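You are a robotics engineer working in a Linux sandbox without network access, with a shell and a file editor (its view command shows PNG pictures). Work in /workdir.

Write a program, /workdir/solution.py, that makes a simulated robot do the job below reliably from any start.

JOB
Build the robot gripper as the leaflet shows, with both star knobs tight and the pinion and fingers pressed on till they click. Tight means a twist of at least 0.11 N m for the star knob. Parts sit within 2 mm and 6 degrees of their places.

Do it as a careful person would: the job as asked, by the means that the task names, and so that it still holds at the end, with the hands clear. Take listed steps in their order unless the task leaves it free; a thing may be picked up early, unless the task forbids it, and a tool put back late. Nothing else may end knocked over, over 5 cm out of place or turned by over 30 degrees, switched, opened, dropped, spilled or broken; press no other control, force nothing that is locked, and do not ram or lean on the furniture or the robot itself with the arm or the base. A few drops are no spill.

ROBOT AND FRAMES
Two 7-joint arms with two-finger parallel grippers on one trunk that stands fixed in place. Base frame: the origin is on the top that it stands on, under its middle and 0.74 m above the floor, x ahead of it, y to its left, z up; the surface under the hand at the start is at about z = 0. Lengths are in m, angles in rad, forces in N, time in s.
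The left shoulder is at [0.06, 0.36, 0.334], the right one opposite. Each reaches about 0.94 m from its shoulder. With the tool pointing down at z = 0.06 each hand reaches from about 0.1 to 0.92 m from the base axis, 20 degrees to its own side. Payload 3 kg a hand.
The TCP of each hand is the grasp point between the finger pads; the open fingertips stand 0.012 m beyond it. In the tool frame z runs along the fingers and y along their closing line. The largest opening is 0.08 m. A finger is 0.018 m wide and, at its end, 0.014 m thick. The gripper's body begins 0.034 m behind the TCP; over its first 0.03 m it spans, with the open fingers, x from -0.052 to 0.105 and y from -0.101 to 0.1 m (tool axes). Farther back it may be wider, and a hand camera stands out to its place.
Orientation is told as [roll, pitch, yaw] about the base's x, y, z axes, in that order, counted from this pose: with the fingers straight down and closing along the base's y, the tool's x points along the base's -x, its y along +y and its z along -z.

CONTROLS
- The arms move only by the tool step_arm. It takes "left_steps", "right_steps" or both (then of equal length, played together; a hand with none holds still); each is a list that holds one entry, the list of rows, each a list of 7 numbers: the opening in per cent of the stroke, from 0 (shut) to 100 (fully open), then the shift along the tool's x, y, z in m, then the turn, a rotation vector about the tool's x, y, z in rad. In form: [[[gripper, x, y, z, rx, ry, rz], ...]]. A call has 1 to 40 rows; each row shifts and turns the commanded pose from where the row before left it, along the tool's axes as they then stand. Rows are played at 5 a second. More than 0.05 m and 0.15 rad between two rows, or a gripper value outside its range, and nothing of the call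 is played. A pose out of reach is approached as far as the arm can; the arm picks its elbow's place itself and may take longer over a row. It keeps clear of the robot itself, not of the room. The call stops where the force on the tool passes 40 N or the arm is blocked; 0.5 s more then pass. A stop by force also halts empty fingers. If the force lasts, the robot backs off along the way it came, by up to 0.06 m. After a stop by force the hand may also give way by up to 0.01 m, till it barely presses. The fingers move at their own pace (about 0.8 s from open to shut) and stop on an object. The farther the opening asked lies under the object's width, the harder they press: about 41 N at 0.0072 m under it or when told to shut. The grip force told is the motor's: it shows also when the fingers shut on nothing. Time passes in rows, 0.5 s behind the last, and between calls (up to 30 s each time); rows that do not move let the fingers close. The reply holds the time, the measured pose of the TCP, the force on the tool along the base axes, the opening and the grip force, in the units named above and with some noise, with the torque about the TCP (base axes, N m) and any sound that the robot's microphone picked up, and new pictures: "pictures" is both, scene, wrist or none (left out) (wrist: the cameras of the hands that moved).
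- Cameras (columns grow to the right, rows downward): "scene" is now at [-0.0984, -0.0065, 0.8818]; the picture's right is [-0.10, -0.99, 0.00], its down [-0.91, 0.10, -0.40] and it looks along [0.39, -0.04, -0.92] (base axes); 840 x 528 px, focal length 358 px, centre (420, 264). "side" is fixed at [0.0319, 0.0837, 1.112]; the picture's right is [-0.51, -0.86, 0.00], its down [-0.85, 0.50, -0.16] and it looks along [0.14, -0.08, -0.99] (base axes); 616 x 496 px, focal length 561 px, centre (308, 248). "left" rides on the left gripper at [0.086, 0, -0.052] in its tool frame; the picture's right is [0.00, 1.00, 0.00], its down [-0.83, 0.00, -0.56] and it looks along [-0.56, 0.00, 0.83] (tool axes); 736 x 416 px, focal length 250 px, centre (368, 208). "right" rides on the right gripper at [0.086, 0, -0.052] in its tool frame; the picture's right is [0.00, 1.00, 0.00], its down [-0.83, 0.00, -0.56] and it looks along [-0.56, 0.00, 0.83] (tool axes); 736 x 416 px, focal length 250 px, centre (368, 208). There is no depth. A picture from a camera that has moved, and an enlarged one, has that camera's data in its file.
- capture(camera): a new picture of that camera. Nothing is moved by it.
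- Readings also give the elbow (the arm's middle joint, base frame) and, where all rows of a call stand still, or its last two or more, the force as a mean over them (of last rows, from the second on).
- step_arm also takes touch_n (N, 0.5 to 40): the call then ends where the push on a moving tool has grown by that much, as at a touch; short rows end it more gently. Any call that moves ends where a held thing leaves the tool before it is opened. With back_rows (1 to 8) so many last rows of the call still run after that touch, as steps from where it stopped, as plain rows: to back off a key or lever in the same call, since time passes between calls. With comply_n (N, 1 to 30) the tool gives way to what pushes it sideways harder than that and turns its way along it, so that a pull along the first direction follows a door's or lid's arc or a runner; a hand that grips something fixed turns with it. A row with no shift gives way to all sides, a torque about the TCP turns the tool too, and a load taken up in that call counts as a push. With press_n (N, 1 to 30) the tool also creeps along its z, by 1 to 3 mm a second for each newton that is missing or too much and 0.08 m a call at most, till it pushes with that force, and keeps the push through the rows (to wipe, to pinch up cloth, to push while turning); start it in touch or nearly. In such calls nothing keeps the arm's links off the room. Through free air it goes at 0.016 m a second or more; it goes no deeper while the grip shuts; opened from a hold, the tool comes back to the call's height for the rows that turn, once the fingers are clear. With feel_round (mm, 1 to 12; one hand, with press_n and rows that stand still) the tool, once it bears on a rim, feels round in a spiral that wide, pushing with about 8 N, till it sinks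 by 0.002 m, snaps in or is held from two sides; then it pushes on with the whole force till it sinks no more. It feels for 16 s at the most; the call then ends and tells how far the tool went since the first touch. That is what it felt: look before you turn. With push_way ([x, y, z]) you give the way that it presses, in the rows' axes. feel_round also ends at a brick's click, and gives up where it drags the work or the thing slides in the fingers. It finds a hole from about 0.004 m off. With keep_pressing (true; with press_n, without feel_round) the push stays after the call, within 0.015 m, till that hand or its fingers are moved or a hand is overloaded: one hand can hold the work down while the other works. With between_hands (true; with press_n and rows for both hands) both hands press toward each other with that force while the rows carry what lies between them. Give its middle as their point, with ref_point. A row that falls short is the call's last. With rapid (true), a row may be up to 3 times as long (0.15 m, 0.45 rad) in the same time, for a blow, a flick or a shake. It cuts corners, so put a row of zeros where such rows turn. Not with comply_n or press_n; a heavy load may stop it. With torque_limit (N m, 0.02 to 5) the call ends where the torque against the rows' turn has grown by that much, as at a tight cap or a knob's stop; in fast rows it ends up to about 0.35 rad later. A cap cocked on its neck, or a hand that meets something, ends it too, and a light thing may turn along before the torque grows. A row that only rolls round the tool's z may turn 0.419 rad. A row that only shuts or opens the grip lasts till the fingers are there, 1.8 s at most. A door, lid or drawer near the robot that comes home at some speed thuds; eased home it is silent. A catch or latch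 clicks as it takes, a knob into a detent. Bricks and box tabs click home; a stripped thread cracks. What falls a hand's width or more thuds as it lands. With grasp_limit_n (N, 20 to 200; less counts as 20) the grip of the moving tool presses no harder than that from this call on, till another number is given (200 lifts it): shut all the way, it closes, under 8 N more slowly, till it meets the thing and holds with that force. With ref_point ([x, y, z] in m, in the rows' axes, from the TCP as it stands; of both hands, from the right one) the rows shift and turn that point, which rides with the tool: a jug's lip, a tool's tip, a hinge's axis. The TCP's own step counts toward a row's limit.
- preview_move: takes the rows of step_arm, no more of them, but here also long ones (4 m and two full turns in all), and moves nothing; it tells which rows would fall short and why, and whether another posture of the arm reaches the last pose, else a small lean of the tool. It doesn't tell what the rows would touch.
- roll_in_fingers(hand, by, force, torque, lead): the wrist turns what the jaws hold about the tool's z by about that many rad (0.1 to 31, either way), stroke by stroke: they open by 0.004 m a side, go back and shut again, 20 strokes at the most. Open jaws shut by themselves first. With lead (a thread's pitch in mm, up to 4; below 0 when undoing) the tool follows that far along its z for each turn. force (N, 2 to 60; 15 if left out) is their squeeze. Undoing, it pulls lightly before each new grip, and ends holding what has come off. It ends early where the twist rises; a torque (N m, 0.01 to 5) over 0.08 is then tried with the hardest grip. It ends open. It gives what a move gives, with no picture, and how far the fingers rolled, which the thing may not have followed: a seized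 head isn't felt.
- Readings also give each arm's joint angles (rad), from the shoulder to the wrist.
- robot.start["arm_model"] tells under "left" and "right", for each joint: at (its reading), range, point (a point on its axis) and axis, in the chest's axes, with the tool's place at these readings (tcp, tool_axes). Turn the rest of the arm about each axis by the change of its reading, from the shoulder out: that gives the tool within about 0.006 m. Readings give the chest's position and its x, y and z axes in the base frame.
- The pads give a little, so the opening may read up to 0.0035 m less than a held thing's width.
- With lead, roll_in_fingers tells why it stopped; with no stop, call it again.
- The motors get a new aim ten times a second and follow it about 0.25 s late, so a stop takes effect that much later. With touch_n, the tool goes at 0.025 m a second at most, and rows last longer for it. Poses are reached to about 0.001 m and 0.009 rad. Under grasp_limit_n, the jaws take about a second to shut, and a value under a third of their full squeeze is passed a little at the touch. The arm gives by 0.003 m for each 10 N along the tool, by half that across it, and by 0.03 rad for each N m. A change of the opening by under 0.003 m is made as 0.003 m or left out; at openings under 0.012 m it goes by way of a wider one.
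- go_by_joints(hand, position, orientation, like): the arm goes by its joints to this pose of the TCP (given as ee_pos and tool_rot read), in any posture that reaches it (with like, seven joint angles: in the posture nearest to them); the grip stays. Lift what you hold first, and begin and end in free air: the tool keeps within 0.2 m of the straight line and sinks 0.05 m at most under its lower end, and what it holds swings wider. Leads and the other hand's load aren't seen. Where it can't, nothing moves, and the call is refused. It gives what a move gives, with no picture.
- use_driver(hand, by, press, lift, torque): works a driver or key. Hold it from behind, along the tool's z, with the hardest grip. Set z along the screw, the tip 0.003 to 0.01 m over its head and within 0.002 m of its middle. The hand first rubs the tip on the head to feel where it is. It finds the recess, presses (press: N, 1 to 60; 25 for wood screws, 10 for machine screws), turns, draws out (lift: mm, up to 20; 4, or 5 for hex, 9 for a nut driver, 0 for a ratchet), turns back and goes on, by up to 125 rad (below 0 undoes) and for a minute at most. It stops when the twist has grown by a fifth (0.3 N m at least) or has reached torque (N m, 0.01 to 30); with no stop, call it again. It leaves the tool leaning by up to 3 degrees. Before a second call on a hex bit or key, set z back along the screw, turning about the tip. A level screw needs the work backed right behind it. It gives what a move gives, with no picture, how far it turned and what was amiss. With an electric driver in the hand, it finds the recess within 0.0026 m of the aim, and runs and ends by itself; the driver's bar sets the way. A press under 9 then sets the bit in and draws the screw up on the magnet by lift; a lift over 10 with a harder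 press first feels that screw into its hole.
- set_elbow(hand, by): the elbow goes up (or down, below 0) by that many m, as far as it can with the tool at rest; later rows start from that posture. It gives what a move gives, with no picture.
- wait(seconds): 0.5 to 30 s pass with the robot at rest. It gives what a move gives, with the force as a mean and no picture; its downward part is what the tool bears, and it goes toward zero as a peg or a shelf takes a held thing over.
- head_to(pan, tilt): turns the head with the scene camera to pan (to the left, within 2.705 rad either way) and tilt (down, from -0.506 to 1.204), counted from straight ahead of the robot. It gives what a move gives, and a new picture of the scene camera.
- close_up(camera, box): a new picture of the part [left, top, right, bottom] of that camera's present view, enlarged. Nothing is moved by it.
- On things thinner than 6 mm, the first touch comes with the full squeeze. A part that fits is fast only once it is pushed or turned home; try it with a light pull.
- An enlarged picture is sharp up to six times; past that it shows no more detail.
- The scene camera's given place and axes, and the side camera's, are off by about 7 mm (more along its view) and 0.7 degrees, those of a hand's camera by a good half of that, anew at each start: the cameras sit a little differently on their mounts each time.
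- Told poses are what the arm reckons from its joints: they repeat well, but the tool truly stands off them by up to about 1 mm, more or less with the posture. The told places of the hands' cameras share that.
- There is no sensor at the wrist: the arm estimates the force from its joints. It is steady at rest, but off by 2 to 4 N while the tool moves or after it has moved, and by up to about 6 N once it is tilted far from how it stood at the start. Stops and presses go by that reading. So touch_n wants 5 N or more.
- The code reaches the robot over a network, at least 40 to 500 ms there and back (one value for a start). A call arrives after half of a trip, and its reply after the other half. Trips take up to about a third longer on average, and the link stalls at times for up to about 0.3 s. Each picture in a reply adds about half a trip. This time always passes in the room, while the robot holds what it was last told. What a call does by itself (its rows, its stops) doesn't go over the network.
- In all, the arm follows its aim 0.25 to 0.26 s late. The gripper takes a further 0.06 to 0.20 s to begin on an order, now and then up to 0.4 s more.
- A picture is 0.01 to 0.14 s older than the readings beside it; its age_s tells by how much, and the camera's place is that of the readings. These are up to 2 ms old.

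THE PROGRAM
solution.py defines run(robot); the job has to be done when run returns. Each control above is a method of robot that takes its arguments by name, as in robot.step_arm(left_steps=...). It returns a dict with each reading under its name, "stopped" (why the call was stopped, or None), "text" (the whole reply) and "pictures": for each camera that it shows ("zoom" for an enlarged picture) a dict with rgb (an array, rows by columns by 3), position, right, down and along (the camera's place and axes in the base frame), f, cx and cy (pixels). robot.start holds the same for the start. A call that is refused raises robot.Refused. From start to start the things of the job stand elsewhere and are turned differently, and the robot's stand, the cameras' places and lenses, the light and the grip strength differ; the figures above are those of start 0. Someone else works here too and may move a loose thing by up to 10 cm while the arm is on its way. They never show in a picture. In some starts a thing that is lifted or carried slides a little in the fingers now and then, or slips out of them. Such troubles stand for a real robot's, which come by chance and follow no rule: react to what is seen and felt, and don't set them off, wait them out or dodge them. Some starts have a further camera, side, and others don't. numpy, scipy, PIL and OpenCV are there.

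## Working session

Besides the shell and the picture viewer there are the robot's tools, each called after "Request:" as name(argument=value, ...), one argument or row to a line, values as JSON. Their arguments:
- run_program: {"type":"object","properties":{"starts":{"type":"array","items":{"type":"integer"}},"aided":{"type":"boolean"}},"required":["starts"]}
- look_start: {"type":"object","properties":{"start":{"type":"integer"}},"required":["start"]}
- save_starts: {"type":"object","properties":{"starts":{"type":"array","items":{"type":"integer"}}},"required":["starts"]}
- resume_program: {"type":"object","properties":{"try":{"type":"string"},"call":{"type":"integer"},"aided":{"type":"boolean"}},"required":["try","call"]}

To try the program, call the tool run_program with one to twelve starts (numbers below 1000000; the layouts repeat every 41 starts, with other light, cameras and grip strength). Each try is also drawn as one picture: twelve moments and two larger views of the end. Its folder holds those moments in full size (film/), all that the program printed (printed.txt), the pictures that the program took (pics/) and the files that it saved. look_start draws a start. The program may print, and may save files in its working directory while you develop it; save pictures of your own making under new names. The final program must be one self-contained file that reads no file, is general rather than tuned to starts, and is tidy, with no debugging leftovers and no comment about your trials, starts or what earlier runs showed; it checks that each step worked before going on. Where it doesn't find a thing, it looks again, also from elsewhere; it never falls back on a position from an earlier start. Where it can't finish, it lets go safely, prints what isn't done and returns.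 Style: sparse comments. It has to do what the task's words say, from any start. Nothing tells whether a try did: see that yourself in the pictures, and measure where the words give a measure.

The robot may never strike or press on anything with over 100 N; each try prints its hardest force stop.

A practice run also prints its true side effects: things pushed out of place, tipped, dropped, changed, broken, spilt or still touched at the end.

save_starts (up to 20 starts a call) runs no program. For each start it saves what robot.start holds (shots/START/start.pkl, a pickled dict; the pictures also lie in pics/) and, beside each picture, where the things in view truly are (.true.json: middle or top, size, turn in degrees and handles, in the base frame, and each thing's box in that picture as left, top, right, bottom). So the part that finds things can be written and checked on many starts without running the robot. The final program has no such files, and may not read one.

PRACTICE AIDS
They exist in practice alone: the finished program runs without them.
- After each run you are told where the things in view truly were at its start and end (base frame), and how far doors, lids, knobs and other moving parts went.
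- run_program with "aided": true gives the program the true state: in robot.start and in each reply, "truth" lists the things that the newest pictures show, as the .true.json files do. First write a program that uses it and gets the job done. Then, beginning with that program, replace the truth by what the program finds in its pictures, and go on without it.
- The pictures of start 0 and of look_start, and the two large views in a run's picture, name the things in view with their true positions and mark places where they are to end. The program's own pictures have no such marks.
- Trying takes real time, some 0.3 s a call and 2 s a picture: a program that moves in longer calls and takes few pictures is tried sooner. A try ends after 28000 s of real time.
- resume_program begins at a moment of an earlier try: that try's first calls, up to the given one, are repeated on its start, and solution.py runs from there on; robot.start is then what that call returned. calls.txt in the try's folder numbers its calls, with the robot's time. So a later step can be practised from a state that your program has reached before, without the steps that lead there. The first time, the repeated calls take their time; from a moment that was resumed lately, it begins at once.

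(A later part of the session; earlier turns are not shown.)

```bash
cd /workdir && cat src/00_head.py src/30_kin.py src/35_balls.py src/40_space.py src/50_arm.py
```

```text
"""Builds the robot gripper kit. Part frames and models are in mm, everything else in m."""
import itertools
import math
from collections import namedtuple
from functools import partial

import cv2
import numpy as np
from scipy.sparse.csgraph import dijkstra
from scipy.spatial import ConvexHull
from scipy.spatial.distance import cdist
from scipy.spatial.transform import Rotation

MM = 0.001
PI = math.pi
X, Y, Z = np.eye(3)
UP = Z
DOWN = np.diag([-1.0, 1.0, -1.0])
HANDS = ("left", "right")


# ---------------------------------------------------------------- poses

def pose(p=(0, 0, 0), R=None):
    T = np.eye(4)
    T[:3, 3] = p
    if R is not None:
        T[:3, :3] = R
    return T


def turn(v):
    return cv2.Rodrigues(np.array(v, float))[0]


def rotvec(R):
    return Rotation.from_matrix(R).as_rotvec()


def rz(a):
    return turn((0, 0, a))


def at(x=0.0, y=0.0, z=0.0, yaw=0.0):
    return pose(np.array([x, y, z]) * MM, rz(yaw))


def inv(T):
    return pose(-T[:3, :3].T @ T[:3, 3], T[:3, :3].T)


def put(T, P):
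    return np.asarray(P) @ T[:3, :3].T + T[:3, 3]


def nudge(T, d):
    """Shifts and turns T along its own axes."""
    return T @ pose(d[:3], turn(d[3:]))


def offset(A, B):
    """The nudge that takes A to B."""
    D = inv(A) @ B
    return np.r_[D[:3, 3], rotvec(D[:3, :3])]


def lifted(T, h):
    return pose(UP * h) @ T


def heading(T):
    return math.atan2(T[1, 0], T[0, 0])


def wrap(a, period=2 * PI):
    return (a + period / 2) % period - period / 2


def unit(v):
    return v / np.maximum(np.linalg.norm(v, axis=-1, keepdims=True), 1e-12)


def dist(a, b=0.0):
    return float(np.linalg.norm(np.asarray(a) - b))

# ---------------------------------------------------------------- the arms

DH = [(0, 0.334, 0), (0, 0, -PI / 2), (0, 0.316, PI / 2), (0.0825, 0, PI / 2),
      (-0.0825, 0.384, -PI / 2), (0, 0, PI / 2), (0.088, 0, PI / 2)]
FLANGE = {"left": at(z=207.2, yaw=-3 * PI / 4), "right": at(z=207.2, yaw=3 * PI / 4)}
FOOT = {"left": np.array([0.06, 0.36, 0.0]), "right": np.array([0.06, -0.36, 0.0])}
SIGN = {"left": np.array([-1, 1, -1, -1, -1, -1, -1]), "right": np.array([1, 1, 1, -1, 1, -1, 1])}
ZERO = {"left": np.array([0, 0, 0, 0, 0, PI, -PI / 4]), "right": np.array([0, 0, 0, 0, 0, PI, PI / 4])}
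LOW = np.array([-2.862, -1.728, -2.862, -3.037, -2.862, 0.018, -2.862])
HIGH = np.array([2.862, 1.728, 2.862, -0.105, 2.862, 3.717, 2.862])
FULL_STROKE = 3.2


def joint_frame(k, q):
    a, d, alpha = DH[k]
    c, s, ca, sa = np.cos(q), np.sin(q), math.cos(alpha), math.sin(alpha)
    T = np.zeros(np.shape(q) + (4, 4))
    T[..., 0, 0], T[..., 0, 1], T[..., 0, 3] = c, -s, a
    T[..., 1, 0], T[..., 1, 1], T[..., 1, 2], T[..., 1, 3] = s * ca, c * ca, -sa, -sa * d
    T[..., 2, 0], T[..., 2, 1], T[..., 2, 2], T[..., 2, 3] = s * sa, c * sa, ca, ca * d
    T[..., 3, 3] = 1
    return T


def chain(hand, Q):
    """The frames of links 1 to 7 and of the tool, for postures Q."""
    frames = [pose(FOOT[hand])]
    for k in range(7):
        frames.append(frames[-1] @ joint_frame(k, np.asarray(Q)[..., k]))
    return frames[1:] + [frames[-1] @ FLANGE[hand]]


def postures(hand, T, q7=np.linspace(-2.8, 2.8, 113), margin=0.03):
    """All postures that reach the tool pose T, one family member for each angle of the last joint."""
    T6 = T @ inv(FLANGE[hand]) @ np.linalg.inv(joint_frame(6, q7))
    w = T6[:, :3, 3] - FOOT[hand] - [0, 0, DH[0][1]]
    upper, fore = math.hypot(0.316, 0.0825), math.hypot(0.384, 0.0825)
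    with np.errstate(invalid="ignore"):
        q4 = np.arccos((upper ** 2 + fore ** 2 - (w ** 2).sum(1)) / (2 * upper * fore))
        q4 -= PI + math.atan2(0.0825, 0.316) + math.atan2(0.0825, 0.384)
        # The shoulder as seen from links 5 and 6.
        sx = 0.0825 - 0.0825 * np.cos(q4) - 0.316 * np.sin(q4)
        sz = -0.384 - 0.316 * np.cos(q4) + 0.0825 * np.sin(q4)
        v = -np.einsum("nji,nj->ni", T6[:, :3, :3], w)
        q5 = np.arcsin(v[:, 2] / sx)
    found = []
    for a5 in (q5, wrap(PI - q5)):
        q6 = (np.arctan2(sz, sx * np.cos(a5)) - np.arctan2(v[:, 1], v[:, 0]) + 1) % (2 * PI) - 1
        R3 = (T6[:, :3, :3] @ np.swapaxes(joint_frame(3, q4) @ joint_frame(4, a5) @ joint_frame(5, q6), 1, 2)[:, :3, :3])
        for s in (1, -1):
            q1 = np.arctan2(s * R3[:, 1, 2], s * R3[:, 0, 2])
            q3 = np.arctan2(s * R3[:, 2, 1], -s * R3[:, 2, 0])
            found.append(np.c_[q1, s * np.arccos(np.clip(R3[:, 2, 2], -1, 1)), q3, q4, a5, q6, q7])
    Q = np.vstack(found)
    return Q[((Q > LOW + margin) & (Q < HIGH - margin)).all(1)]


def apart(hand, a, b):
    """How far the joints stand apart in two postures, at the most."""
    return np.linalg.norm((np.array(chain(hand, a)) - chain(hand, b))[:, :3, 3], axis=1).max()


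def nearest(hand, T, q):
    """The posture for T that is most like q, in a list that is empty if there is none."""
    family = postures(hand, T)
    return list(family[np.argsort(np.linalg.norm(family - q, axis=1))[:1]])


def beads(n, a, b, r):
    return [(*p, r) for p in np.linspace(a, b, n)]


LINKS = [np.array(b) * MM for b in (
    beads(3, (0, 0, -170), (0, 0, -60), 58) + beads(2, (0, 0, 0), (0, -70, 0), 61),
    beads(2, (0, 0, 0), (0, 0, 70), 61) + beads(3, (0, -60, 0), (0, -170, 0), 59),
    beads(2, (0, 0, -100), (30, 20, -50), 60) + beads(2, (82, 0, 0), (82, 55, 0), 58),
    beads(2, (0, 0, 0), (0, 0, 55), 58) + beads(2, (-55, 50, 20), (-82, 100, 0), 60),
    beads(2, (0, 0, -225), (0, 35, -185), 57) + beads(4, (0, 72, -145), (0, 92, -50), 38)
    + beads(2, (0, 25, 0), (0, 75, 0), 56),
    beads(2, (0, 0, 5), (44, 8, 8), 53) + beads(2, (88, -12, 0), (88, 36, 0), 48),
    [(0, 0, 75, 48), (42, 42, 82, 32), (-42, -42, 82, 32)])]
LINK_BALLS = {"right": LINKS,
              "left": [b * ([1, 1, -1, 1] if k % 2 else [1, -1, 1, 1]) for k, b in enumerate(LINKS)]}
PALM_BALLS = np.array(beads(11, (0, -84, -52), (0, 84, -52), 19) + beads(8, (0, -80, -76), (0, 80, -76), 24)
                      + beads(6, (0, -74, -98), (0, 74, -98), 29)
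                      + beads(2, (-41, 0, -55), (-41, 0, -74), 19) + [(92, 0, -70, 23), (62, 0, -92, 22), (38, 0, -104, 22)]) * MM
JAW_BALLS = np.array([(x, y, 8, 4) for x in (-5.3, 0, 5.3) for y in (3.8, 10.2)]
                     + [(-2.5, 7.5, 0, 7.5), (2.5, 7.5, 0, 7.5), (0, 15, -11, 9.5), (0, 19, -25, 11)]) * MM
# The room that the robot keeps free around each arm's foot.
BASE_BALLS = {hand: np.array([(62, y, z, 99) for z in (20, 65, 107)] + [(-10, y, 40, 110)]) * MM
              for hand, y in zip(HANDS, (354.5, -354.5))}


def carried(T, balls):
    """Balls (x, y, z, r) that ride with the frames T, in the base frame."""
    P = balls[:, :3] @ np.swapaxes(T[..., :3, :3], -1, -2) + T[..., None, :3, 3]
    return np.concatenate([P, np.broadcast_to(balls[:, 3:], P.shape[:-1] + (1,))], -1)


def hand_balls(opening):
    jaw = JAW_BALLS + [0, opening / 2, 0, 0]
    return np.vstack([PALM_BALLS, jaw, jaw * [1, -1, 1, 1]])


def arm_balls(hand, Q, tool):
    return [carried(F, b) for F, b in zip(chain(hand, Q), LINK_BALLS[hand] + [tool])]


# ---------------------------------------------------------------- keeping clear

SWAY = np.array([1, 1, 1, 1, 0.6, 0.6, 0.3])


def box(T, x0, x1, y0, y1, z0, z1):
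    """A box in the frame T, as its own frame and half its size."""
    low, high = np.array([x0, y0, z0]) * MM, np.array([x1, y1, z1]) * MM
    return T @ pose((low + high) / 2), (high - low) / 2


def filling(boxes):
    """Balls that cover these boxes."""
    balls = []
    for T, half in boxes:
        r = max(half.min(), 5 * MM)
        axes = [np.linspace(-1, 1, math.ceil(1.5 * max(h - r, 0) / r) + 1) * max(h - r, 0) for h in half]
        balls += [(*put(T, p), 1.2 * r) for p in itertools.product(*axes)]
    return np.array(balls).reshape(-1, 4)


def clearance(boxes, P):
    """The distance from the points P to the nearest box."""
    return np.min([np.linalg.norm(np.maximum(np.abs(put(inv(T), P)) - half, 0), axis=-1) for T, half in boxes], 0)


def ball_gap(A, B):
    d = (A[..., :3] ** 2).sum(-1)[..., None] + (B[..., :3] ** 2).sum(-1)[..., None, :]
    d -= 2 * A[..., :3] @ np.swapaxes(B[..., :3], -1, -2)
    return (np.sqrt(np.maximum(d, 0)) - A[..., 3:] - B[..., None, :, 3]).min((-1, -2))


def strain(Q):
    """How awkward the postures Q are."""
    slack = np.minimum(Q - LOW, HIGH - Q)
    return (0.25 * Q[..., 2] ** 2 + 0.2 * Q[..., 4] ** 2 + 0.1 * Q[..., 0] ** 2 + 0.01 * Q[..., 6] ** 2
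            + (np.maximum(0.35 - slack, 0) ** 2).sum(-1) * 8 + np.maximum(Q[..., 3] + 0.9, 0) ** 2 * 6)


def tightness(room):
    return 2 * max(1 - room / 0.015, 0) ** 2


class Space:
    """The room around one arm whose tool fills the given balls, and has to stay away from the barred poses."""

    def __init__(self, hand, tool, boxes, balls, barred):
        self.hand, self.tool, self.balls, self.barred = hand, tool, balls, barred
        frames = np.array([inv(T) for T, _ in boxes])
        self.axes, self.origin = frames[:, :3, :3].reshape(-1, 3), frames[:, :3, 3].ravel()
        self.half = np.concatenate([half for _, half in boxes])
        self.base = BASE_BALLS[hand]

    def gap(self, B):
        q = (np.abs(B[..., :3] @ self.axes.T + self.origin) - self.half).reshape(B.shape[:-1] + (-1, 3))
        gap = (np.sqrt((np.maximum(q, 0) ** 2).sum(-1).min(-1)) - B[..., 3]).min(-1)
        floor = (B[..., 2] - B[..., 3]).min(-1) + 0.5 * MM
        return np.where(floor < 0, floor, np.minimum(gap, ball_gap(B, self.balls)))

    def tool_room(self, poses):
        B = carried(np.asarray(poses), self.tool)
        return np.minimum(self.gap(B), ball_gap(B, self.base))

    def arm_room(self, Q):
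        links = arm_balls(self.hand, Q, self.tool)
        wrist = np.concatenate(links[4:], -2)
        own = np.min([ball_gap(wrist, self.base), ball_gap(wrist, np.concatenate(links[:2], -2)) - 25 * MM,
                      ball_gap(links[7], links[4][..., :5, :])], 0)
        return np.minimum(own, self.gap(np.concatenate(links[1:7], -2) + [0, 0, 0, 10 * MM]))

    def room(self, Q):
        """The room for an arm on its way; that over the table counts half."""
        B = np.concatenate(arm_balls(self.hand, Q, self.tool)[3:], -2)
        return np.min([self.arm_room(Q), self.tool_room(chain(self.hand, Q)[7]), (B[..., 2] - B[..., 3]).min(-1) / 2], 0)

    def stance(self, poses):
        """The cost and first posture of the best way to pass through these tool poses, or None."""
        families = [postures(self.hand, T, margin=0.05) for T in poses]
        gaps = [offset(T, B) for T in poses for B in self.barred]
        if not all(len(f) for f in families) or any(dist(d[:3]) < 0.015 and dist(d[3:]) < 0.25 for d in gaps):
            return None
        order = np.argsort(strain(families[-1]))
        for some in (order[:12], order[12::3]):
            steps = [families[-1][some]]
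            cost = np.zeros(len(some))
            for family in families[-2::-1]:
                d = np.linalg.norm(steps[-1][:, None] - family, axis=2)
                cost += np.where(d.min(1) < 0.8, 0, np.inf)
                steps.append(family[d.argmin(1)])
            Q = np.array(steps)
            if len(some):
                room = self.arm_room(Q).min(0)
                cost += strain(Q).max(0) + np.where(room > 0, np.maximum(1 - room / 0.03, 0) ** 2, np.inf)
                if cost.min() < np.inf:
                    return float(cost.min()), Q[-1, cost.argmin()]
        return None

    def lane(self, T, back):
        """The cost and first posture of a straight move that ends at T and begins that far back, or None."""
        path = [pose(back * k) @ T for k in np.linspace(1, 0, 6)]
        room = self.tool_room(path).min()
        stance = room > MM and self.stance([path[0], path[-1]])
        return (stance[0] + tightness(room), stance[1]) if stance else None

    def free_roll(self, q):
        """How far the hand can roll on about its own axis."""
        rolls = np.linspace(0.1, FULL_STROKE, 30)
        Q = q + rolls[:, None] * np.eye(7)[6]
        blocked = (Q[:, 6] > 2.5) | (self.tool_room(chain(self.hand, Q)[7]) < 6 * MM)
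        return rolls[blocked].min(initial=FULL_STROKE) - 0.1

    def hubs(self, ends):
        """Postures to pass by: spread over the table with the tool down, and around both ends."""
        rng = np.random.default_rng(0)
        folds = [(-0.75, -2.75), (-0.3, -2.5), (0.1, -2.3), (-0.45, -2.15), (0.15, -1.8), (-0.9, -2.4)]
        nodes = [(q1, q2, 0, q4, 0, q2 - q4, q7) for q1 in np.arange(-2, 2.1, 0.5) for q2, q4 in folds
                 for q7 in (ends[0][6], ends[1][6], (ends[0][6] + ends[1][6]) / 2)]
        for q in ends:
            T = chain(self.hand, q)[7]
            for shift in [(0, 0, 0.05), (0, 0, 0.12), (0, 0, 0.22), (0.1, 0, 0.05), (-0.1, 0, 0.1), (0.15, 0, 0.15)]:
                nodes += nearest(self.hand, pose(shift) @ T, q)
            nodes += list(q + rng.normal(0, 0.25, (25, 7)))
        Q = np.clip(nodes, LOW + 0.05, HIGH - 0.05)
        return Q[(self.room(Q) > 0.02) & (chain(self.hand, Q)[7][:, 2, 3] > 0.1)]

    def by_hubs(self, q0, q1, passable):
        nodes = np.vstack([q0, q1, self.hubs((q0, q1))])
        places = chain(self.hand, nodes)[7][:, :3, 3]
        cost = 0.3 + cdist(nodes * SWAY, nodes * SWAY) + 2 * cdist(places, places)
        cost[0, 1] = cost[1, 0] = np.inf
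        for _ in range(500):
            before, path = dijkstra(cost, indices=1, return_predecessors=True)[1], [0]
            if before[0] < 0:
                break
            while path[-1] != 1:
                path.append(before[path[-1]])
            blocked = next(((a, b) for a, b in zip(path, path[1:]) if not passable(nodes[a], nodes[b])), None)
            if not blocked:
                return list(nodes[path[1:]])
            cost[blocked] = cost[blocked[::-1]] = np.inf
        return None

    @staticmethod
    def by_trees(q0, q1, passable):
        """Grows a tree of ways from each end till the two meet, then cuts the corners."""
        rng, trees = np.random.default_rng(0), ([[q0]], [[q1]])

        def closest(tree, q):
            return tree[np.linalg.norm((np.array([way[-1] for way in tree]) - q) * SWAY, axis=1).argmin()]

        for _ in range(4000):
            k = int(len(trees[1]) < len(trees[0]))
            aim = np.clip(q0 + rng.uniform(-0.3, 1.3) * (q1 - q0) + rng.normal(0, 0.8, 7), LOW + 0.05, HIGH - 0.05)
            way = closest(trees[k], aim)
            q = way[-1] + (aim - way[-1]) * min(rng.uniform(0.15, 0.7) / dist(aim, way[-1]), 1)
            if passable(way[-1], q):
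                trees[k].append(way + [q])
                rest = closest(trees[1 - k], q)
                if passable(q, rest[-1]):
                    way, found = (way + [q] + rest[::-1])[::1 - 2 * k], []
                    while len(way) > 1:
                        way = way[next(i for i in range(len(way) - 1, 0, -1) if i == 1 or passable(way[0], way[i])):]
                        found.append(way[0])
                    return found
        return None

    def route(self, q0, q1, spare):
        """Postures to go by from q0 to q1 with that much room to spare, or None."""
        room = np.minimum(self.room(np.array([q0, q1])) - MM, spare)
        lowest = min(*chain(self.hand, np.array([q0, q1]))[7][:, 2, 3], 0.1) - 0.02

        def passable(a, b):
            Q = np.linspace(a, b, 3 + int(np.abs(a - b) @ [30, 30, 25, 25, 15, 12, 8]))
            near = [np.linalg.norm(Q - q, axis=1) for q in (q0, q1)]
            need = np.minimum(spare, np.minimum(room[0] + 0.03 * near[0], room[1] + 0.03 * near[1]))
            return (chain(self.hand, Q)[7][:, 2, 3].min() > lowest
                    and all((self.room(Q[k::4]) > need[k::4]).all() for k in (2, 0, 1, 3) if k < len(Q)))

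        return [q1] if passable(q0, q1) else self.by_hubs(q0, q1, passable) or self.by_trees(q0, q1, passable)


# ---------------------------------------------------------------- driving an arm

CAMERA = pose((0.0864, 0, -0.052), turn((0, -0.597, 0)) @ rz(PI / 2))
GIVE = 0.35 * MM


class Trouble(Exception):
    """A step did not go as it should."""


class Lost(Trouble):
    """A part is not where it should be; it was last near that place."""

    def __init__(self, message, kind, place):
        super().__init__(message)
        self.kind, self.place = kind, place


class Link:
    """The robot and its latest readings."""

    def __init__(self, robot):
        self.robot, self.now, self.clicks = robot, robot.start, 0

    def call(self, control, **arguments):
        try:
            reply = getattr(self.robot, control)(**arguments)
        except self.robot.Refused as refusal:
            note("REFUSED", control, str(refusal))  #DEV
            raise Trouble(f"{control} was refused ({refusal})") from None
        if "left_ee_pos" in reply:
            self.now = reply
        heard = [line for line in reply["text"].splitlines() if line.startswith("heard")]
        self.clicks += any("snap" in line or "click" in line for line in heard)
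        trace(control, arguments, reply)  #DEV
        return reply

    def zoom(self, camera, corner, size):
        return self.call("close_up", camera=camera, box=[*corner.tolist(), *(corner + size).tolist()])["pictures"]["zoom"]


class Arm:
    def __init__(self, link, hand):
        self.link, self.hand = link, hand
        self.opening, self.mount, self.calibrated, self.doubtful = self.width, np.zeros(6), False, False
        self.load, self.hold, self.grip, self.gripped, self.aim = None, None, None, 0.0, self.T
        self.lens = View(link.now["pictures"].get(hand) or link.call("capture", camera=hand)["pictures"][hand])
        self.gaps, self.barred = [], []

    def read(self, name):
        return np.array(self.link.now[f"{self.hand}_{name}"], float)

    @property
    def T(self):
        return pose(self.read("ee_pos"), Rotation.from_euler("xyz", self.read("tool_rot")).as_matrix() @ DOWN)

    @property
    def q(self):
        return SIGN[self.hand] * self.read("joint angles") + ZERO[self.hand]

    @property
    def width(self):
        return float(self.read("grip_width"))

    def mind_load(self, reply):
        if self.load and self.opening == 0 and ("left the tool" in (reply["stopped"] or "") or self.width < self.gripped / 2):
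            kind, self.load = self.load.kind, None
            raise Lost(f"the {kind} slipped out of the {self.hand} hand", kind, self.T[:3, 3] * [1, 1, 0])
        return reply

    def play(self, poses, **options):
        """Plays one row for each of these poses, and keeps track of the commanded pose."""
        for k in range(0, len(poses), 40):
            path = [self.aim] + poses[k:k + 40]
            rows = [[min(self.opening / 0.08, 1) * 100, *offset(a, b).tolist()] for a, b in zip(path, path[1:])]
            reply = self.link.call("step_arm", **{f"{self.hand}_steps": [rows]}, **options)
            short = "out of reach" in reply["text"]
            self.aim = self.T if reply["stopped"] or short else path[-1]
            if short:
                self.barred.append(poses[-1])
            elif "press_n" in options and not reply["stopped"]:
                self.aim = nudge(self.aim, (0, 0, offset(self.aim, self.T)[2] + GIVE * options["press_n"], 0, 0, 0))
            note("   rows", len(rows), "miss", np.round(offset(path[-1], self.T) * 1000, 1), "F", self.read("contact_force"), "w", self.width)  #DEV
            if self.mind_load(reply)["stopped"]:
                break
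        return reply

    def line(self, A, B, pace):
        d = offset(A, B)
        n = max(1, math.ceil(max(dist(d[:3]) / pace, dist(d[3:]) / min(5 * pace, 0.14))))
        return [nudge(A, d * k / n) for k in range(1, n + 1)]

    def glide(self, T, pace=0.025, **options):
        """A straight move, at that pace in m a row."""
        return self.play(self.line(self.aim, T, pace), **options)

    def settle(self, T, pace=0.015, **options):
        """A straight move whose last row is large enough to get past the arm's dead band."""
        near = nudge(lifted(T, 1.5 * MM), (0, 0, 0, 0, 0, 0.012))
        return self.play(self.line(self.aim, near, pace) + [near, T], **options)

    def jaws(self, opening):
        self.opening = opening = min(opening, 0.08)
        for _ in range(4):
            if abs(self.width - opening) < 3 * MM:
                return
            self.play([self.aim] * 2)
        raise Trouble(f"the {self.hand} jaws don't open")

    def shut(self, width):
        """Shuts the jaws, and tells whether they hold something of that width."""
        self.opening, before = 0.0, 1.0
        for _ in range(3):
            self.play([self.aim] * 2)
            if self.width < width + 2.5 * MM or self.width > before - MM:
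                break
            before = self.width
        self.gripped = self.width
        return -3.6 * MM < self.width - width < 2.5 * MM

    def roll(self, angle, pace=0.4, **options):
        """Turns the hand about its own axis, clockwise as seen from behind."""
        angles = np.linspace(0, angle, 2 + int(abs(angle) / pace))[1:]
        if self.play([self.aim @ at(yaw=a) for a in angles], **options)["stopped"]:
            raise Trouble(f"the {self.hand} hand was stopped as it turned")

    def ease(self):
        """Takes the push off after a press."""
        self.glide(nudge(self.aim, (0, 0, offset(self.aim, self.T)[2], 0, 0, 0)))

    def rise(self, height):
        self.aim, goal = self.T, lifted(self.T, height)
        if "out of reach" in self.glide(goal)["text"]:
            for q in nearest(self.hand, goal, self.q):
                self.swing(q)

    def swing(self, q, split=True):
        """Goes to a posture by the joints; where that is refused, in short stages, or else by rows."""
        T = chain(self.hand, q)[7]
        try:
            reply = self.link.call("go_by_joints", hand=self.hand, position=T[:3, 3].tolist(),
                                   orientation=Rotation.from_matrix(T[:3, :3] @ DOWN).as_euler("xyz").tolist(),
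                                   like=((q - ZERO[self.hand]) * SIGN[self.hand]).tolist())
        except Trouble:
            note("   split" if split else "   by rows", np.round(self.q, 2), np.round(q, 2))  #DEV
            stages = np.linspace(self.q, q, 6)[1:]
            if not split:
                path = [self.aim, *chain(self.hand, stages)[7]]
                return self.play([S for A, B in zip(path, path[1:]) for S in self.line(A, B, 0.025)])
            for stage in stages:
                reply = self.swing(stage, False)
                if reply["stopped"]:
                    break
            return reply
        self.aim = self.T if reply["stopped"] else T
        note("   swing", self.hand, np.round(q, 2), "miss", np.round(np.abs(self.q - q).max(), 3), np.round(dist(self.T[:3, 3], T[:3, 3]) * 1000, 1), reply["stopped"] or "")  #DEV
        return self.mind_load(reply)

    def follow(self, route):
        """Goes straight by the joints through these postures, and tells whether the arm kept to that way."""
        for q in route:
            way = np.linspace(self.q, q, math.ceil((np.abs(q - self.q) / [1.0, 1.0, 1.2, 1.2, 1.6, 1.6, 6]).max()) + 1)
            for before, step in zip(way, way[1:]):
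                if self.swing(step)["stopped"]:
                    self.barred.append(chain(self.hand, route[-1])[7])
                    self.swing(before)
                    raise Trouble(f"the {self.hand} arm was stopped on its way")
                if apart(self.hand, self.q, step) > 0.08:
                    return False
        return True

    def screens(self, T):
        """The jaws and what they hold, with the tool at T."""
        jaws = [(JAW, T @ pose(R=rz(a)) @ pose((0, self.width / 2, 0))) for a in (0, PI)]
        return jaws + ([(self.load.shape, T @ self.hold)] if self.load else [])

    def view(self, picture):
        """The told places of camera and tool disagree by a constant, which is taken out here."""
        self.gaps.append(picture["position"] - (self.T @ CAMERA)[:3, 3])
        view = View(dict(picture, position=picture["position"] - np.median(self.gaps, 0)), self.mount)
        view.tool = view.told @ inv(CAMERA)
        view.screens = self.screens(view.tool)
        return view

    def wide(self):
        return self.view(self.link.call("capture", camera=self.hand)["pictures"][self.hand])

    def look(self, points, margin=0.004):
        """An enlarged picture of these points."""
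        lens = self.lens
        lens.told = self.T @ CAMERA
        lens.remount(self.mount)
        uv = np.clip(lens.project(points), 0, lens.size)
        extent = uv.max(0) - uv.min(0) + 2 * margin * lens.scale(np.mean(points, 0))
        size = np.round(lens.size * np.clip((extent / lens.size).max(), 1 / 6, 1)).astype(int)
        corner = np.clip((uv.max(0) + uv.min(0) - size) / 2, 0, lens.size - size).astype(int)
        return self.view(self.link.zoom(self.hand, corner, size))
```

```bash
cd /workdir && cut -c1-170 runs/040_start1006/calls.txt | sed -n 1,12p; awk '{print $3}' runs/040_start1006/calls.txt | sort | uniq -c | sort -rn | head
```

```text
1 1.4 s head_to
2 2.9 s step_arm
3 4.5 s step_arm
4 6.8 s go_by_joints
5 9.1 s go_by_joints
6 10.2 s head_to
7 10.3 s capture
8 10.4 s capture
9 13.8 s close_up
10 19.8 s close_up
11 21.3 s close_up
12 23.3 s close_up
    572 s
```

```bash
cd /workdir && cat src/60_rig.py src/70_handling.py
```

```text
# ---------------------------------------------------------------- the table and the two arms

PARKED = {hand: np.array([0.7 * s, -0.45, 0, -2.35, 0, 1.4, -0.8 * s]) for hand, s in zip(HANDS, (1, -1))}
MAST = ([box(at(yaw=k * PI / 4), -49, 49, -20, 20, 0, 60) for k in range(4)]
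        + [box(at(), -34, 34, -34, 34, 60, 84), box(at(), -110, 75, -25, 25, 84, 107),
           box(pose((0, 0, 0.104), turn((0, -0.11, 0))), -40, 16, -22, 22, 0, 900), box(at(), -200, -20, -70, 70, 780, 1000)])
FENCE = box(at(), -600, 800, 790, 1200, 0, 1200)


class Thing:
    """A part of the kit. Its source is the wide picture that showed it, till it has been seen from close by."""

    def __init__(self, kind, T, merit=1.0, source=None):
        self.kind, self.shape, self.T, self.merit, self.source = kind, SHAPES[kind], T, merit, source
        self.members = [(kind, np.eye(4))]

    def boxes(self, T=None):
        T = self.T if T is None else T
        return [box(T @ seat, *b) for kind, seat in self.members for b in BULK[kind]]

    def points(self, T=None):
        corners = list(itertools.product(*zip(self.shape.low, self.shape.high)))
        return put(self.T if T is None else T, corners)

    @property
    def middle(self):
        return put(self.T, self.shape.middle)

    @property
    def upright(self):
        return self.T[2, 2] > 0.98

    @property
    def spin(self):
        """How far to look for its heading."""
        return 0 if self.kind == "spacer" and self.upright else 0.06

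    def set_member(self, n, kind, seat):
        self.members[n:n + 1] = [(kind, seat)]
        self.shape = merged([(SHAPES[k], S) for k, S in self.members])

    def drop_member(self):
        self.members.pop()
        self.set_member(0, *self.members[0])


class Clutter:
    kind = "clutter"

    def __init__(self, T, size, source=None):
        self.T, self.size, self.source = T, np.array(size), source

    def boxes(self):
        return [(lifted(self.T, self.size[2] / 2), self.size / 2)]


class Rig:
    def __init__(self, robot):
        self.link = Link(robot)
        self.arms = [Arm(self.link, hand) for hand in HANDS]
        self.things, self.bulky, self.clutter, self.walls = [], [], [], []

    def other(self, arm):
        return self.arms[arm is self.arms[0]]

    def everything(self, skip=()):
        return [t for t in self.things + self.bulky + self.clutter + self.walls if t not in skip]

    def space(self, arm, opening, skip=(), beside=None, load=np.zeros((0, 4))):
        """The room for an arm with that opening and load, beside the other arm's balls (parked, if not given)."""
        other = self.other(arm).hand
        beside = arm_balls(other, PARKED[other], hand_balls(0.08)) if beside is None else beside
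        balls = np.vstack([np.vstack(beside) + [0, 0, 0, 25 * MM], BASE_BALLS[other]])
        boxes = MAST + [FENCE] + [b for t in self.everything(skip) for b in t.boxes()]
        return Space(arm.hand, np.vstack([hand_balls(min(opening, 0.08)), load]), boxes, balls, arm.barred)

    def travel(self, arm, q):
        """Brings an arm to a posture, and plans anew where it strays."""
        other = self.other(arm)
        load = filling(arm.load.boxes(arm.hold) if arm.load else [])
        space = self.space(arm, arm.width, (), arm_balls(other.hand, other.q, hand_balls(other.width)), load)
        for _ in range(4):
            route = space.route(arm.q, q, 0.015) or space.route(arm.q, q, 0.005)
            if route is None:
                break
            if arm.follow(route):
                return
        arm.barred.append(chain(arm.hand, q)[7])
        raise Trouble(f"the {arm.hand} arm finds no free way")

    def park(self, arm):
        if dist(arm.q, PARKED[arm.hand]) > 0.2:
            self.travel(arm, PARKED[arm.hand])

    def engage(self, arm, q):
        self.park(self.other(arm))
        self.travel(arm, q)

    def effort(self, arm, q):
        """The cost of bringing an arm to that posture."""
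        other = self.other(arm)
        return 0.12 * dist(arm.q, q) + 0.3 * (dist(other.q, PARKED[other.hand]) > 0.2)

    def viewpoints(self, arm, P, height, yaws=np.arange(12) * PI / 6):
        """(cost, posture, heading) for upright poses of the hand from which its camera sees P."""
        space, found = self.space(arm, arm.width), []
        for yaw in yaws:
            T = pose(P + UP * height, rz(yaw) @ DOWN) @ pose((0.35 * height - 0.07, 0, 0))
            stance = space.tool_room(T) > 0.02 and space.stance([T])
            if stance:
                found.append((*stance, yaw))
        return found


# ---------------------------------------------------------------- taking parts up and setting them down

RISE = 0.07
HOME = np.array([0.33, 0.0, 0.0])
Grip = namedtuple("Grip", "T width cost put rest", defaults=(0.0, np.eye(4), np.eye(4)))
Pick = namedtuple("Pick", "cost arm thing T grip back q")

# The point, closing line and width for turning a part over or moving it aside.
PINCHES = {"body": [((x, 0, 35), Y, 56) for x in (0, 25, -25)],
           "servo": [((0, 0, 24), Y, 20), ((0, 0, 27), X, 54)],
           "pinion": [((0, 0, 4), rz(PI / 16) @ Y, 26.2)],
           "rack": [((0, 0, 9), X, 72), ((30, 0, 33), Y, 7), ((0, 1.6, 9), Y, 13.4), ((-28, 1.6, 9), Y, 13.4)],
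           "spacer": [((0, 0, 13.5), Y, 12)],
           "cover": [((x, 0, 10), Y, 56) for x in (0, 25, -25, 50, -50)],
           "knob": [((0, 0, 8.6), X, 21), ((0, 0, 8.6), Y, 18.4)],
           "finger": [((0, 0, 42), Y, 14), ((0, 0, 42), X, 8), ((0, 19, 8), Z, 16), ((0, 9.2, 8), Y, 34.5)],
           "tip": [((0, 0, 14), X, 14.7), ((0, 0, 14), Y, 20.6)]}
LEANS = list(itertools.product([0] + [s * a for a in (15, *range(25, 66, 5)) for s in (1, -1)], (0, 7, -7, 14, -14, 21, -21), [0]))
FLIPS = list(itertools.product(range(-55, 56, 4), [0], (0, 6, 12)))


def pad_height(T, width):
    """How high the jaws' lowest corner is over the table."""
    return T[2, 3] + 12.3 * MM * T[2, 2] - 9.3 * MM * abs(T[2, 0]) - (width / 2 + 0.02) * abs(T[2, 1])


def palm_height(T):
    return (put(T, PALM_BALLS[:, :3])[:, 2] - PALM_BALLS[:, 3]).min()


def fouls(shape, G, width):
    """Whether jaws at G would meet a part anywhere but on the faces that they are to hold."""
    jaw = np.array(list(itertools.product(np.linspace(-9, 9, 5), width / 2 + np.array([1.5, 6, 12]), np.linspace(-4, 12, 5))))
    P = put(G, np.vstack([jaw, jaw * [1, -1, 1]]) * MM)
    return any(((P @ hull[:, :3].T + hull[:, 3]).max(1) < MM).any() for _, hull in shape.solids)


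def cants(T):
    """Grips by which the body is tilted off its side, so far that it sinks on its foot when let go."""
    s, found = np.sign(T[2, 1]), []
    leaning = grounded(SHAPES["body"], pose(Y * -9 * MM * s, turn(X * 0.84 * s)))
    for x, tilt, y in itertools.product((0, 25, -25), np.radians((0, 15, -15, 30, -30)), (Z, -Z)):
        z = turn(Z * tilt) @ Y * -s
        G = pose(np.array([x, 22 * s, 18.5]) * MM, np.c_[np.cross(y, z), y, z])
        found.append(Grip(G, 37 * MM, abs(tilt) + abs(x) / 100, leaning))
    return found


def regrips(kind, T):
    """Grips by which a part that lies as in T can be set down the same way up, or more upright."""
    if kind == "body" and T[2, 2] < 0.5:
        return cants(T)
    shape, up, found = SHAPES[kind], T[2, :3], []
    bulk = [box(at(), *b) for b in BULK[kind]]
    for (point, axis, width), rest in itertools.product(PINCHES[kind], RESTS[kind][kind == "cover":]):
        goal = rest[2, :3]
        plain = up @ goal > 0.98
        if max(abs(axis @ up), abs(axis @ goal)) > 0.3 or not (plain or goal[2] > up[2] + 0.5) or up @ goal < -0.5:
            continue
        rest = pose(-put(rest, shape.middle) * [1, 1, 0]) @ rest
        for (tilt, roll, short), y in itertools.product(np.radians(LEANS if plain else FLIPS), (axis, -axis)):
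            z = -turn(y * tilt) @ unit(up - y * (y @ up))
            square = np.c_[np.cross(y, z), y, z]
            G = pose(np.array(point) * MM, turn(np.cross(y, up) * roll) @ square)
            leaning = grounded(shape, rest @ pose(R=turn(y * short * np.sign(np.cross(up, goal) @ y))))
            for S in (T, leaning):
                height = min(pad_height(S @ G, width * MM), palm_height(S @ G) - MM if plain else 1)
                G[:3, 3] += unit(S[2, :3] - y * (y @ S[2, :3])) * max(1.5 * MM - height, 0)
            room = min(palm_height(T @ G), palm_height(leaning @ G))
            # Each pad has to meet the part well inside its own edges.
            pads = put(G, [(0, s * (width / 2 - 1) * MM, z * MM) for s in (1, -1) for z in (0, 5, 10)])
            if (room > 2 * MM and (clearance(bulk, put(G, PALM_BALLS[:, :3])) > PALM_BALLS[:, 3] + MM).all()
                    and clearance(bulk, pads).reshape(2, 3).min(1).max() < 3 * MM
                    and not fouls(shape, pose(G[:3, 3], square), width)):
                cost = abs(tilt) * plain + 15 * abs(roll) + 6 * short + max(1 - room / 0.01, 0)
                found.append(Grip(G, width * MM, cost + abs(point[0]) / 100 + abs(axis @ X) * 0.3, leaning, rest))
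    return found


def rubs(thing):
    """Grips by which the shut fingertips bear on the broad top of a thing, at its middle or toward the hand."""
    B, half = thing.boxes()[0]
    top, found = B[:3, 3] + UP * (np.abs(B[2, :3]) @ half), []
    rim = 0.6 * np.delete(half, np.abs(B[2, :3]).argmax()).min()
    if top[2] > put(thing.T, thing.shape.corners)[:, 2].max() - 3 * MM:
        for yaw, tilt, out in itertools.product(np.arange(16) * PI / 8, np.radians(range(-60, 61, 10)), (0, 1)):
            G = pose(top + rz(yaw) @ X * np.sign(tilt) * rim * out, rz(yaw) @ turn(Y * tilt) @ DOWN)
            found.append(Grip(inv(thing.T) @ G @ at(9.3 * np.sign(G[2, 0]), 0, -12.3), 0.0, abs(tilt) + 2 * out))
    return found


class Handler(Scout):
    def picks(self, thing, T, choices, enough=8):
        """Some ways to take the thing from the pose T by these (cost, arm, grip), the best first."""
        spins, spaces, options, found = SPINS.get(thing.kind, 1) if abs(T[2, 2]) > 0.98 else 1, {}, [], []
        T = lifted(T, max(-put(T, thing.shape.corners)[:, 2].min(), 0))
        for (cost, arm, grip), spin in itertools.product(choices, range(spins)):
            S = T @ at(yaw=2 * PI * spin / spins)
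            G = lifted(S @ grip.T, max(MM - pad_height(S @ grip.T, grip.width), 0))
            spaces.setdefault((arm, grip.width), []).append((cost + grip.cost, S, G, grip))
        for (arm, width), group in spaces.items():
            space = self.space(arm, width + 12 * MM, [thing])
            rooms = space.tool_room([G for _, _, G, _ in group])
            options += [(cost + tightness(room), arm, space, *rest) for room, (cost, *rest) in zip(rooms, group) if room > MM]
        for _, arm, space, S, G, grip in sorted(options, key=lambda o: o[0])[:40 * enough]:
            if sum(pick.arm is arm for pick in found) < enough:
                for cost, back, q in itertools.islice(self.ways_out(arm, space, thing, S, G), 1):
                    cost += min(c for c, a, g in choices if a is arm and g is grip) + grip.cost + self.effort(arm, q)
                    found.append(Pick(cost, arm, thing, S, grip._replace(T=inv(S) @ G), back, q))
        return sorted(found, key=lambda p: p.cost)

    def ways_out(self, arm, space, thing, T, G):
        """Yields (cost, way, posture) for straight ways up from a grip, from whose end the thing is in view."""
        if not len(postures(arm.hand, G)):
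            return
        load = filling(thing.boxes(T))
        for slant in (0, 0.6, -0.6, 1.05, -1.05):
            back = turn(G[:3, 1] * slant) @ UP * (RISE + 0.025 * abs(slant))
            x, y, z = put(inv(pose(back) @ G @ CAMERA), put(T, thing.shape.middle))
            if abs(x) < z and abs(y) < 0.65 * z and space.gap(carried(pose(back), load)) > 0:
                lane = space.lane(G, back)
                if lane:
                    yield lane[0] + abs(slant), back, lane[1]

    def crowding(self, thing, places):
        """What it costs to have the thing at these (x, y, heading), among the other things."""
        long = thing.kind in ("body", "cover")
        ways = np.c_[np.cos(places[:, 2]), np.sin(places[:, 2]), 0 * places[:, 2]]
        spine = (places * [1, 1, 0] + UP * 0.01)[:, None] + ways[:, None] * np.linspace(-0.05, 0.05, 5)[:, None] * long
        cost = np.zeros(len(places))
        for other in self.everything([thing]):
            gap = clearance(other.boxes(), spine).min(1) - (0.032 if long else thing.shape.radius)
            reach = 0.11 if other.kind in ("body", "finger", "leaflet", "carton") else 0.06
            cost += np.where(gap > 0.012, 2 * np.maximum(1 - gap / reach, 0) ** 2, np.inf)
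        return cost

    def free_places(self, thing):
        """(cost, frame) for some free places on the table."""
        places = np.array(list(itertools.product(np.arange(0.2, 0.47, 0.02), np.arange(-0.4, 0.41, 0.02),
                                                 np.arange(12) * PI / 6)))
        away = np.linalg.norm(places[:, :2] - HOME[:2], axis=1)
        if thing.kind == "body":
            cost = 60 * away ** 2 + 0.6 * np.cos(places[:, 2]) ** 2
        else:
            cost = 4 * away ** 2 + np.linalg.norm(places[:, :2] - thing.middle[:2], axis=1)
        cost += self.crowding(thing, places)
        found = []
        while len(found) < 72 and cost.min() < np.inf:
            x, y, yaw = places[cost.argmin()]
            found.append((cost.min(), pose((x, y, 0), rz(yaw))))
            cost[(np.abs(places - (x, y, yaw)) < (0.07, 0.07, 0.1)).all(1)] = np.inf
        return found

    def berths(self, arm, thing, grip, places):
        """(cost, frame, posture) for those places at which a thing in that grip can be set down."""
        space = self.space(arm, grip.width + 12 * MM, [thing])
        lanes = [(cost, F, space.lane(self.landing(F, grip, grip.T), UP * RISE)) for cost, F in places]
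        return [(cost + lane[0], F, lane[1]) for cost, F, lane in lanes if lane]

    @staticmethod
    def landing(frame, grip, G):
        T = frame @ grip.put @ G
        return lifted(T, max(MM - pad_height(T, grip.width), 0))

    def plan_shift(self, thing, prospect):
        """The best (pick, frame, posture) to move a thing to a pose whose prospect is not None."""
        grips, places, options, plans, prospects = regrips(thing.kind, thing.T), self.free_places(thing), [], [], {}
        for arm, rises in itertools.product(self.arms, (True, False)):
            choices = [(5 * (not arm.calibrated), arm, grip) for grip in grips
                       if (grip.rest[2, 2] > thing.T[2, 2] + 0.3) == rises]
            for pick in self.picks(thing, thing.T, choices)[:4 if rises else 2]:
                options += [(pick.cost + cost + 0.12 * dist(pick.q, q) + 10 * (1 - pick.grip.rest[2, 2]), pick, F, q)
                            for cost, F, q in self.berths(arm, thing, pick.grip, places)]
        for cost, pick, F, q in sorted(options, key=lambda o: o[0]):
            key = (F @ pick.grip.rest).tobytes()
            if key not in prospects:
                prospects[key] = prospect(F @ pick.grip.rest)
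            if prospects[key] is not None:
                plans.append((cost + prospects[key], pick, F, q))
            if len(plans) > 4 or len(prospects) > 40:
                break
        note("  shift", thing.kind, len(grips), len(options), len(prospects), [round(p[0], 1) for p in plans])  #DEV
        return min(plans, key=lambda p: p[0])[1:] if plans else None

    def shift(self, thing, prospect):
        """Turns or moves a thing, and tells whether it found a way to try."""
        plan = self.plan_shift(thing, prospect)
        if plan and self.take(plan[0]):
            self.put_down(plan[0].arm, plan[0].grip, *plan[1:])
        return bool(plan)

    def approach(self, pick):
        """Goes over a thing, and gives the pick as it is from close by, with the picture; None if it doesn't suit."""
        arm, thing = pick.arm, pick.thing
        self.calibrate(arm)
        arm.jaws(pick.grip.width + 12 * MM)
        self.engage(arm, pick.q)
        steep = self.identify(arm, thing)
        self.glance(arm)
        for again in self.picks(thing, thing.T, [(0, arm, pick.grip)], 16) if thing.T[2, :3] @ pick.T[2, :3] > 0.98 else ():
            way = offset(arm.T, pose(again.back) @ again.T @ again.grip.T)
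            if dist(way[:3]) < 0.04 and dist(way[3:]) < 0.6 and apart(arm.hand, again.q, arm.q) < 0.2:
                thing.T = again.T
                return again, steep
        return None

    @staticmethod
    def descend(pick, goal):
        arm, top = pick.arm, pose(0.85 * pick.back) @ goal
        arm.play(arm.line(arm.aim, top, 0.02) + arm.line(top, goal, 0.005), touch_n=12)
        if dist(arm.T[:3, 3], goal[:3, 3]) > 3 * MM:
            arm.barred.append(pick.T @ pick.grip.T)
            raise Trouble(f"something is in the way next to the {pick.thing.kind}")

    def take(self, pick):
        close = self.approach(pick)
        if close:
            self.grasp(*close)
        return bool(close)

    def plan_drag(self, thing, prospect):
        """The best (pick, way) to draw a thing over the table to a pose whose prospect is not None."""
        picks = self.picks(thing, thing.T, [(0, arm, grip) for grip in rubs(thing) for arm in self.arms])[:4]
        for length in (0.008, 0.014, 0.022, 0.035, 0.05, 0.07) if picks else ():
            ways = [rz(a) @ X * length for a in np.arange(12) * PI / 6]
            costs = [(prospect(pose(way) @ thing.T), way * (1 + 0.004 / length)) for way in ways]
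            for _, way in sorted((c for c in costs if c[0] is not None), key=lambda c: c[0]):
                for pick in picks:
                    if self.space(pick.arm, 0.0, [thing]).lane(pick.T @ pick.grip.T, way):
                        return pick, way
        return None

    def drag(self, thing, prospect):
        """Draws a thing over the table with the fingertips, and tells whether it found a way to try."""
        plan = self.plan_drag(thing, prospect)
        close = plan and self.approach(plan[0])
        if close:
            pick, way, arm = close[0], plan[1], plan[0].arm
            arm.shut(0.0)
            self.descend(pick, lifted(pick.T @ pick.grip.T, 5 * MM))
            arm.glide(lifted(arm.aim, -9 * MM), 0.001, touch_n=6)
            arm.play([lifted(arm.aim, -1.5 * MM)] + arm.line(arm.aim, pose(way - UP * 1.5 * MM) @ arm.aim, 0.003))
            thing.T = pose(way) @ thing.T
            arm.rise(RISE)
            arm.jaws(0.04)
            self.identify(arm, thing)
        return bool(plan)

    def grasp(self, pick, steep):
        arm, thing, grip = pick.arm, pick.thing, pick.grip
        self.descend(pick, thing.T @ grip.T)
        low = arm.look(thing.points(), 0.004)
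        thing.T, _ = triangulate(steep, low, thing.shape, thing.T, thing.spin)
        snap("low_" + thing.kind, low, [(thing.shape, thing.T)])  #DEV
        aside = ((thing.T @ grip.T)[:3, 3] - arm.T[:3, 3]) * [1, 1, 0]
        if dist(aside) > 1.5 * MM:
            arm.glide(pose(aside) @ arm.aim, 0.005)
        if not arm.shut(grip.width):
            raise Trouble(f"the jaws didn't get hold of the {thing.kind}")
        view = arm.look(thing.points(), 0.004)
        T, quality = slide(view, thing.shape, thing.T, 0.0025, thing.spin, sink=0)
        snap("shut_" + thing.kind, view, [(thing.shape, T)])  #DEV
        note("  shut", thing.kind, arm.width, round(quality, 2), mm(offset(thing.T, T)), "hold", mm(offset(inv(grip.T), inv(view.tool) @ T)))  #DEV
        if thing.kind == "cover" and T[2, 3] > 6 * MM:
            self.clutter.append(Clutter(lifted(T, -T[2, 3]), (0.072, 0.072, 0.012)))
        self.things.remove(thing)
        arm.load, arm.hold, arm.grip = thing, inv(view.tool) @ (T if quality > 0.15 else thing.T), grip
        arm.glide(pose(pick.back) @ arm.aim)

    def has_slid(self, arm):
        """Whether a picture shows the held part elsewhere in the jaws than it was."""
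        shape = merged([(arm.load.shape, arm.hold)])
        view = arm.look(arm.load.points(arm.T @ arm.hold), 0.006)
        view.screens.pop()
        _, still = refine([view], shape, view.tool, np.full(6, 1e-6))
        T, moved = locate(view, shape, view.tool, (0.003, 0, 0.006, 0, 0.12, 0), (0.003, 0.0005, 0.006, 0.003, 0.12, 0.01))
        before, after = (view.project(put(S, shape.P)) for S in (view.tool, T))
        slip = np.linalg.norm(after - before, axis=1).mean() / view.scale(put(T, shape.middle))
        snap("held_" + arm.load.kind, view, [(shape, T)])  #DEV
        note("  held", arm.load.kind, round(still, 2), round(moved, 2), mm(slip), mm(offset(view.tool, T)), "w", arm.width)  #DEV
        return moved > still + 0.05 and slip > 0.6 * MM or moved > still + 0.2 and dist(T[:3, 3], view.tool[:3, 3]) > 1.2 * MM

    def let_go(self, arm, spare):
        width, arm.load, arm.aim = arm.grip.width, None, arm.T
        arm.jaws(width + spare)

    def put_down(self, arm, grip, frame, q):
        thing = arm.load
        self.engage(arm, q)
        goal = self.landing(frame, grip, inv(arm.hold))
        top, near = lifted(goal, RISE - 0.01), lifted(goal, 8 * MM)
        arm.play(arm.line(arm.aim, top, 0.02) + arm.line(top, near, 0.005), touch_n=10)
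        arm.glide(lifted(goal, -2 * MM), 0.001, touch_n=6)
        note("  put", thing.kind, mm(offset(goal, arm.T)), "height", mm(arm.T[2, 3] - goal[2, 3]), arm.read("contact_force"))  #DEV
        if arm.T[2, 3] - goal[2, 3] > 0.012:
            self.clutter.append(Clutter(frame, (0.04, 0.04, 0.03)))
            raise Trouble(f"something is in the way under the {thing.kind}")
        thing.T = frame @ grip.rest
        self.things.append(thing)
        self.let_go(arm, 12 * MM)
        if abs(arm.T[2, 1]) > 0.5:
            arm.glide(arm.aim @ at(z=-30), 0.004)
        arm.rise(RISE)

    def berth(self, arm):
        """A free place for what an arm holds, and the posture over it."""
        arm.load.T = arm.T @ arm.hold
        berths = self.berths(arm, arm.load, arm.grip, self.free_places(arm.load))
        if not berths:
            raise Trouble(f"there is no free place for the {arm.load.kind}")
        return min(berths, key=lambda b: b[0] + self.effort(arm, b[2]))[1:]

    def put_aside(self, arm):
        self.put_down(arm, arm.grip, *self.berth(arm))

    def lower(self, arm):
        """Sets what an arm holds on whatever is under it."""
        arm.glide(lifted(arm.T, -arm.T[2, 3]), 0.003, touch_n=8)
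        self.let_go(arm, 12 * MM)
        arm.rise(RISE)

    def fallen(self, kind):
        """The outlines of what may be a part that lies on the body, each at its height."""
        body, sights, found = self.body, [], []
        for arm in self.hover(body.middle, 0.16, 2):
            view = arm.look(body.points(), 0.04)
            T, quality = slide(view, body.shape, body.T, 0.006, body.spin)
            body.T = T if quality > 0.15 else body.T
            known = [(SHAPES[k], t.T @ S) for t in self.things for k, S in t.members if k == kind]
            sights.append([(view, uv) for uv in strays(view, colours(view, self.tone), kind, known) if quality > 0.15])
            keep_sight(self, kind, view, quality, sights[-1])  #DEV
        heights = np.arange(0.004, 0.11, MM)[:, None]
        for (a, here), (b, there) in itertools.product(*sights) if len(sights) == 2 else ():
            gaps = np.linalg.norm(a.ground(here.mean(0), heights) - b.ground(there.mean(0), heights), axis=1)
            z = heights[gaps.argmin(), 0]
            outline = np.vstack([a.ground(here, z), b.ground(there, z)])
            note("  stray", len(here), len(there), "gap", mm(gaps.min()), mm(put(inv(body.T), outline.mean(0))))  #DEV
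            if gaps.min() < 0.01 and z > 0.022 and clearance(body.boxes(), outline).min() < 0.025:
                found.append(outline)
        return found

    def pinches(self, outline):
        """Yields (cost, arm, pose, width, posture) for upright grips across an outline that hold nothing else."""
        for arm, yaw, height in itertools.product(self.arms, np.arange(24) * PI / 12, np.arange(6) * 0.003):
            T = pose(outline.mean(0) + UP * height, rz(yaw) @ DOWN)
            x, y, _ = put(inv(T), outline).T
            low, high = np.percentile(y[np.abs(x) < max(0.009, 2 * np.abs(x).min())], (3, 97))
            T, width = T @ pose((0, (low + high) / 2, 0)), high - low
            if width < 0.07 and self.space(arm, width / 2).tool_room(T) > 0:
                lane = self.space(arm, width + 14 * MM).lane(T, UP * RISE)
                if lane:
                    yield 0.3 * lane[0] + 150 * (width + height) - math.log(len(outline)), arm, T, width, lane[1]

    def take_off(self, kind):
        """Takes a part that has fallen on the body to a free place, and gives that place, or None."""
        for _ in range(4):
            options = [pinch for outline in self.fallen(kind) for pinch in self.pinches(outline)]
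            if not options:
                break
            _, arm, T, width, q = min(options, key=lambda o: o[0])
            arm.barred.append(T)
            arm.jaws(width + 14 * MM)
            self.engage(arm, q)
            if not arm.glide(T, 0.004, touch_n=8)["stopped"]:
                arm.glide(lifted(T, -4 * MM), 0.001, touch_n=6)
            arm.shut(width)
            note("take off", kind, mm(put(inv(self.body.T), T[:3, 3])), mm(width), "got", arm.width, "miss", mm(offset(T, arm.T)[:3]))  #DEV
            if arm.width > 3 * MM:
                arm.load, arm.hold = Thing(kind, T), pose(-SHAPES[kind].middle)
                arm.grip = Grip(pose(UP * 0.02, DOWN), arm.width)
            arm.rise(RISE)
            if arm.load:
                frame, q = self.berth(arm)
                self.engage(arm, q)
                self.lower(arm)
                return frame[:3, 3]
        return None

    def seek(self, kind, near=None):
        """Finds a part that has gone astray, beginning with the body if it may have fallen on that."""
        place = self.take_off(kind) if kind != "spacer" and (near is None or dist(near, self.body.middle) < 0.22) else None
        self.search(kind, near if place is None else place)
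```

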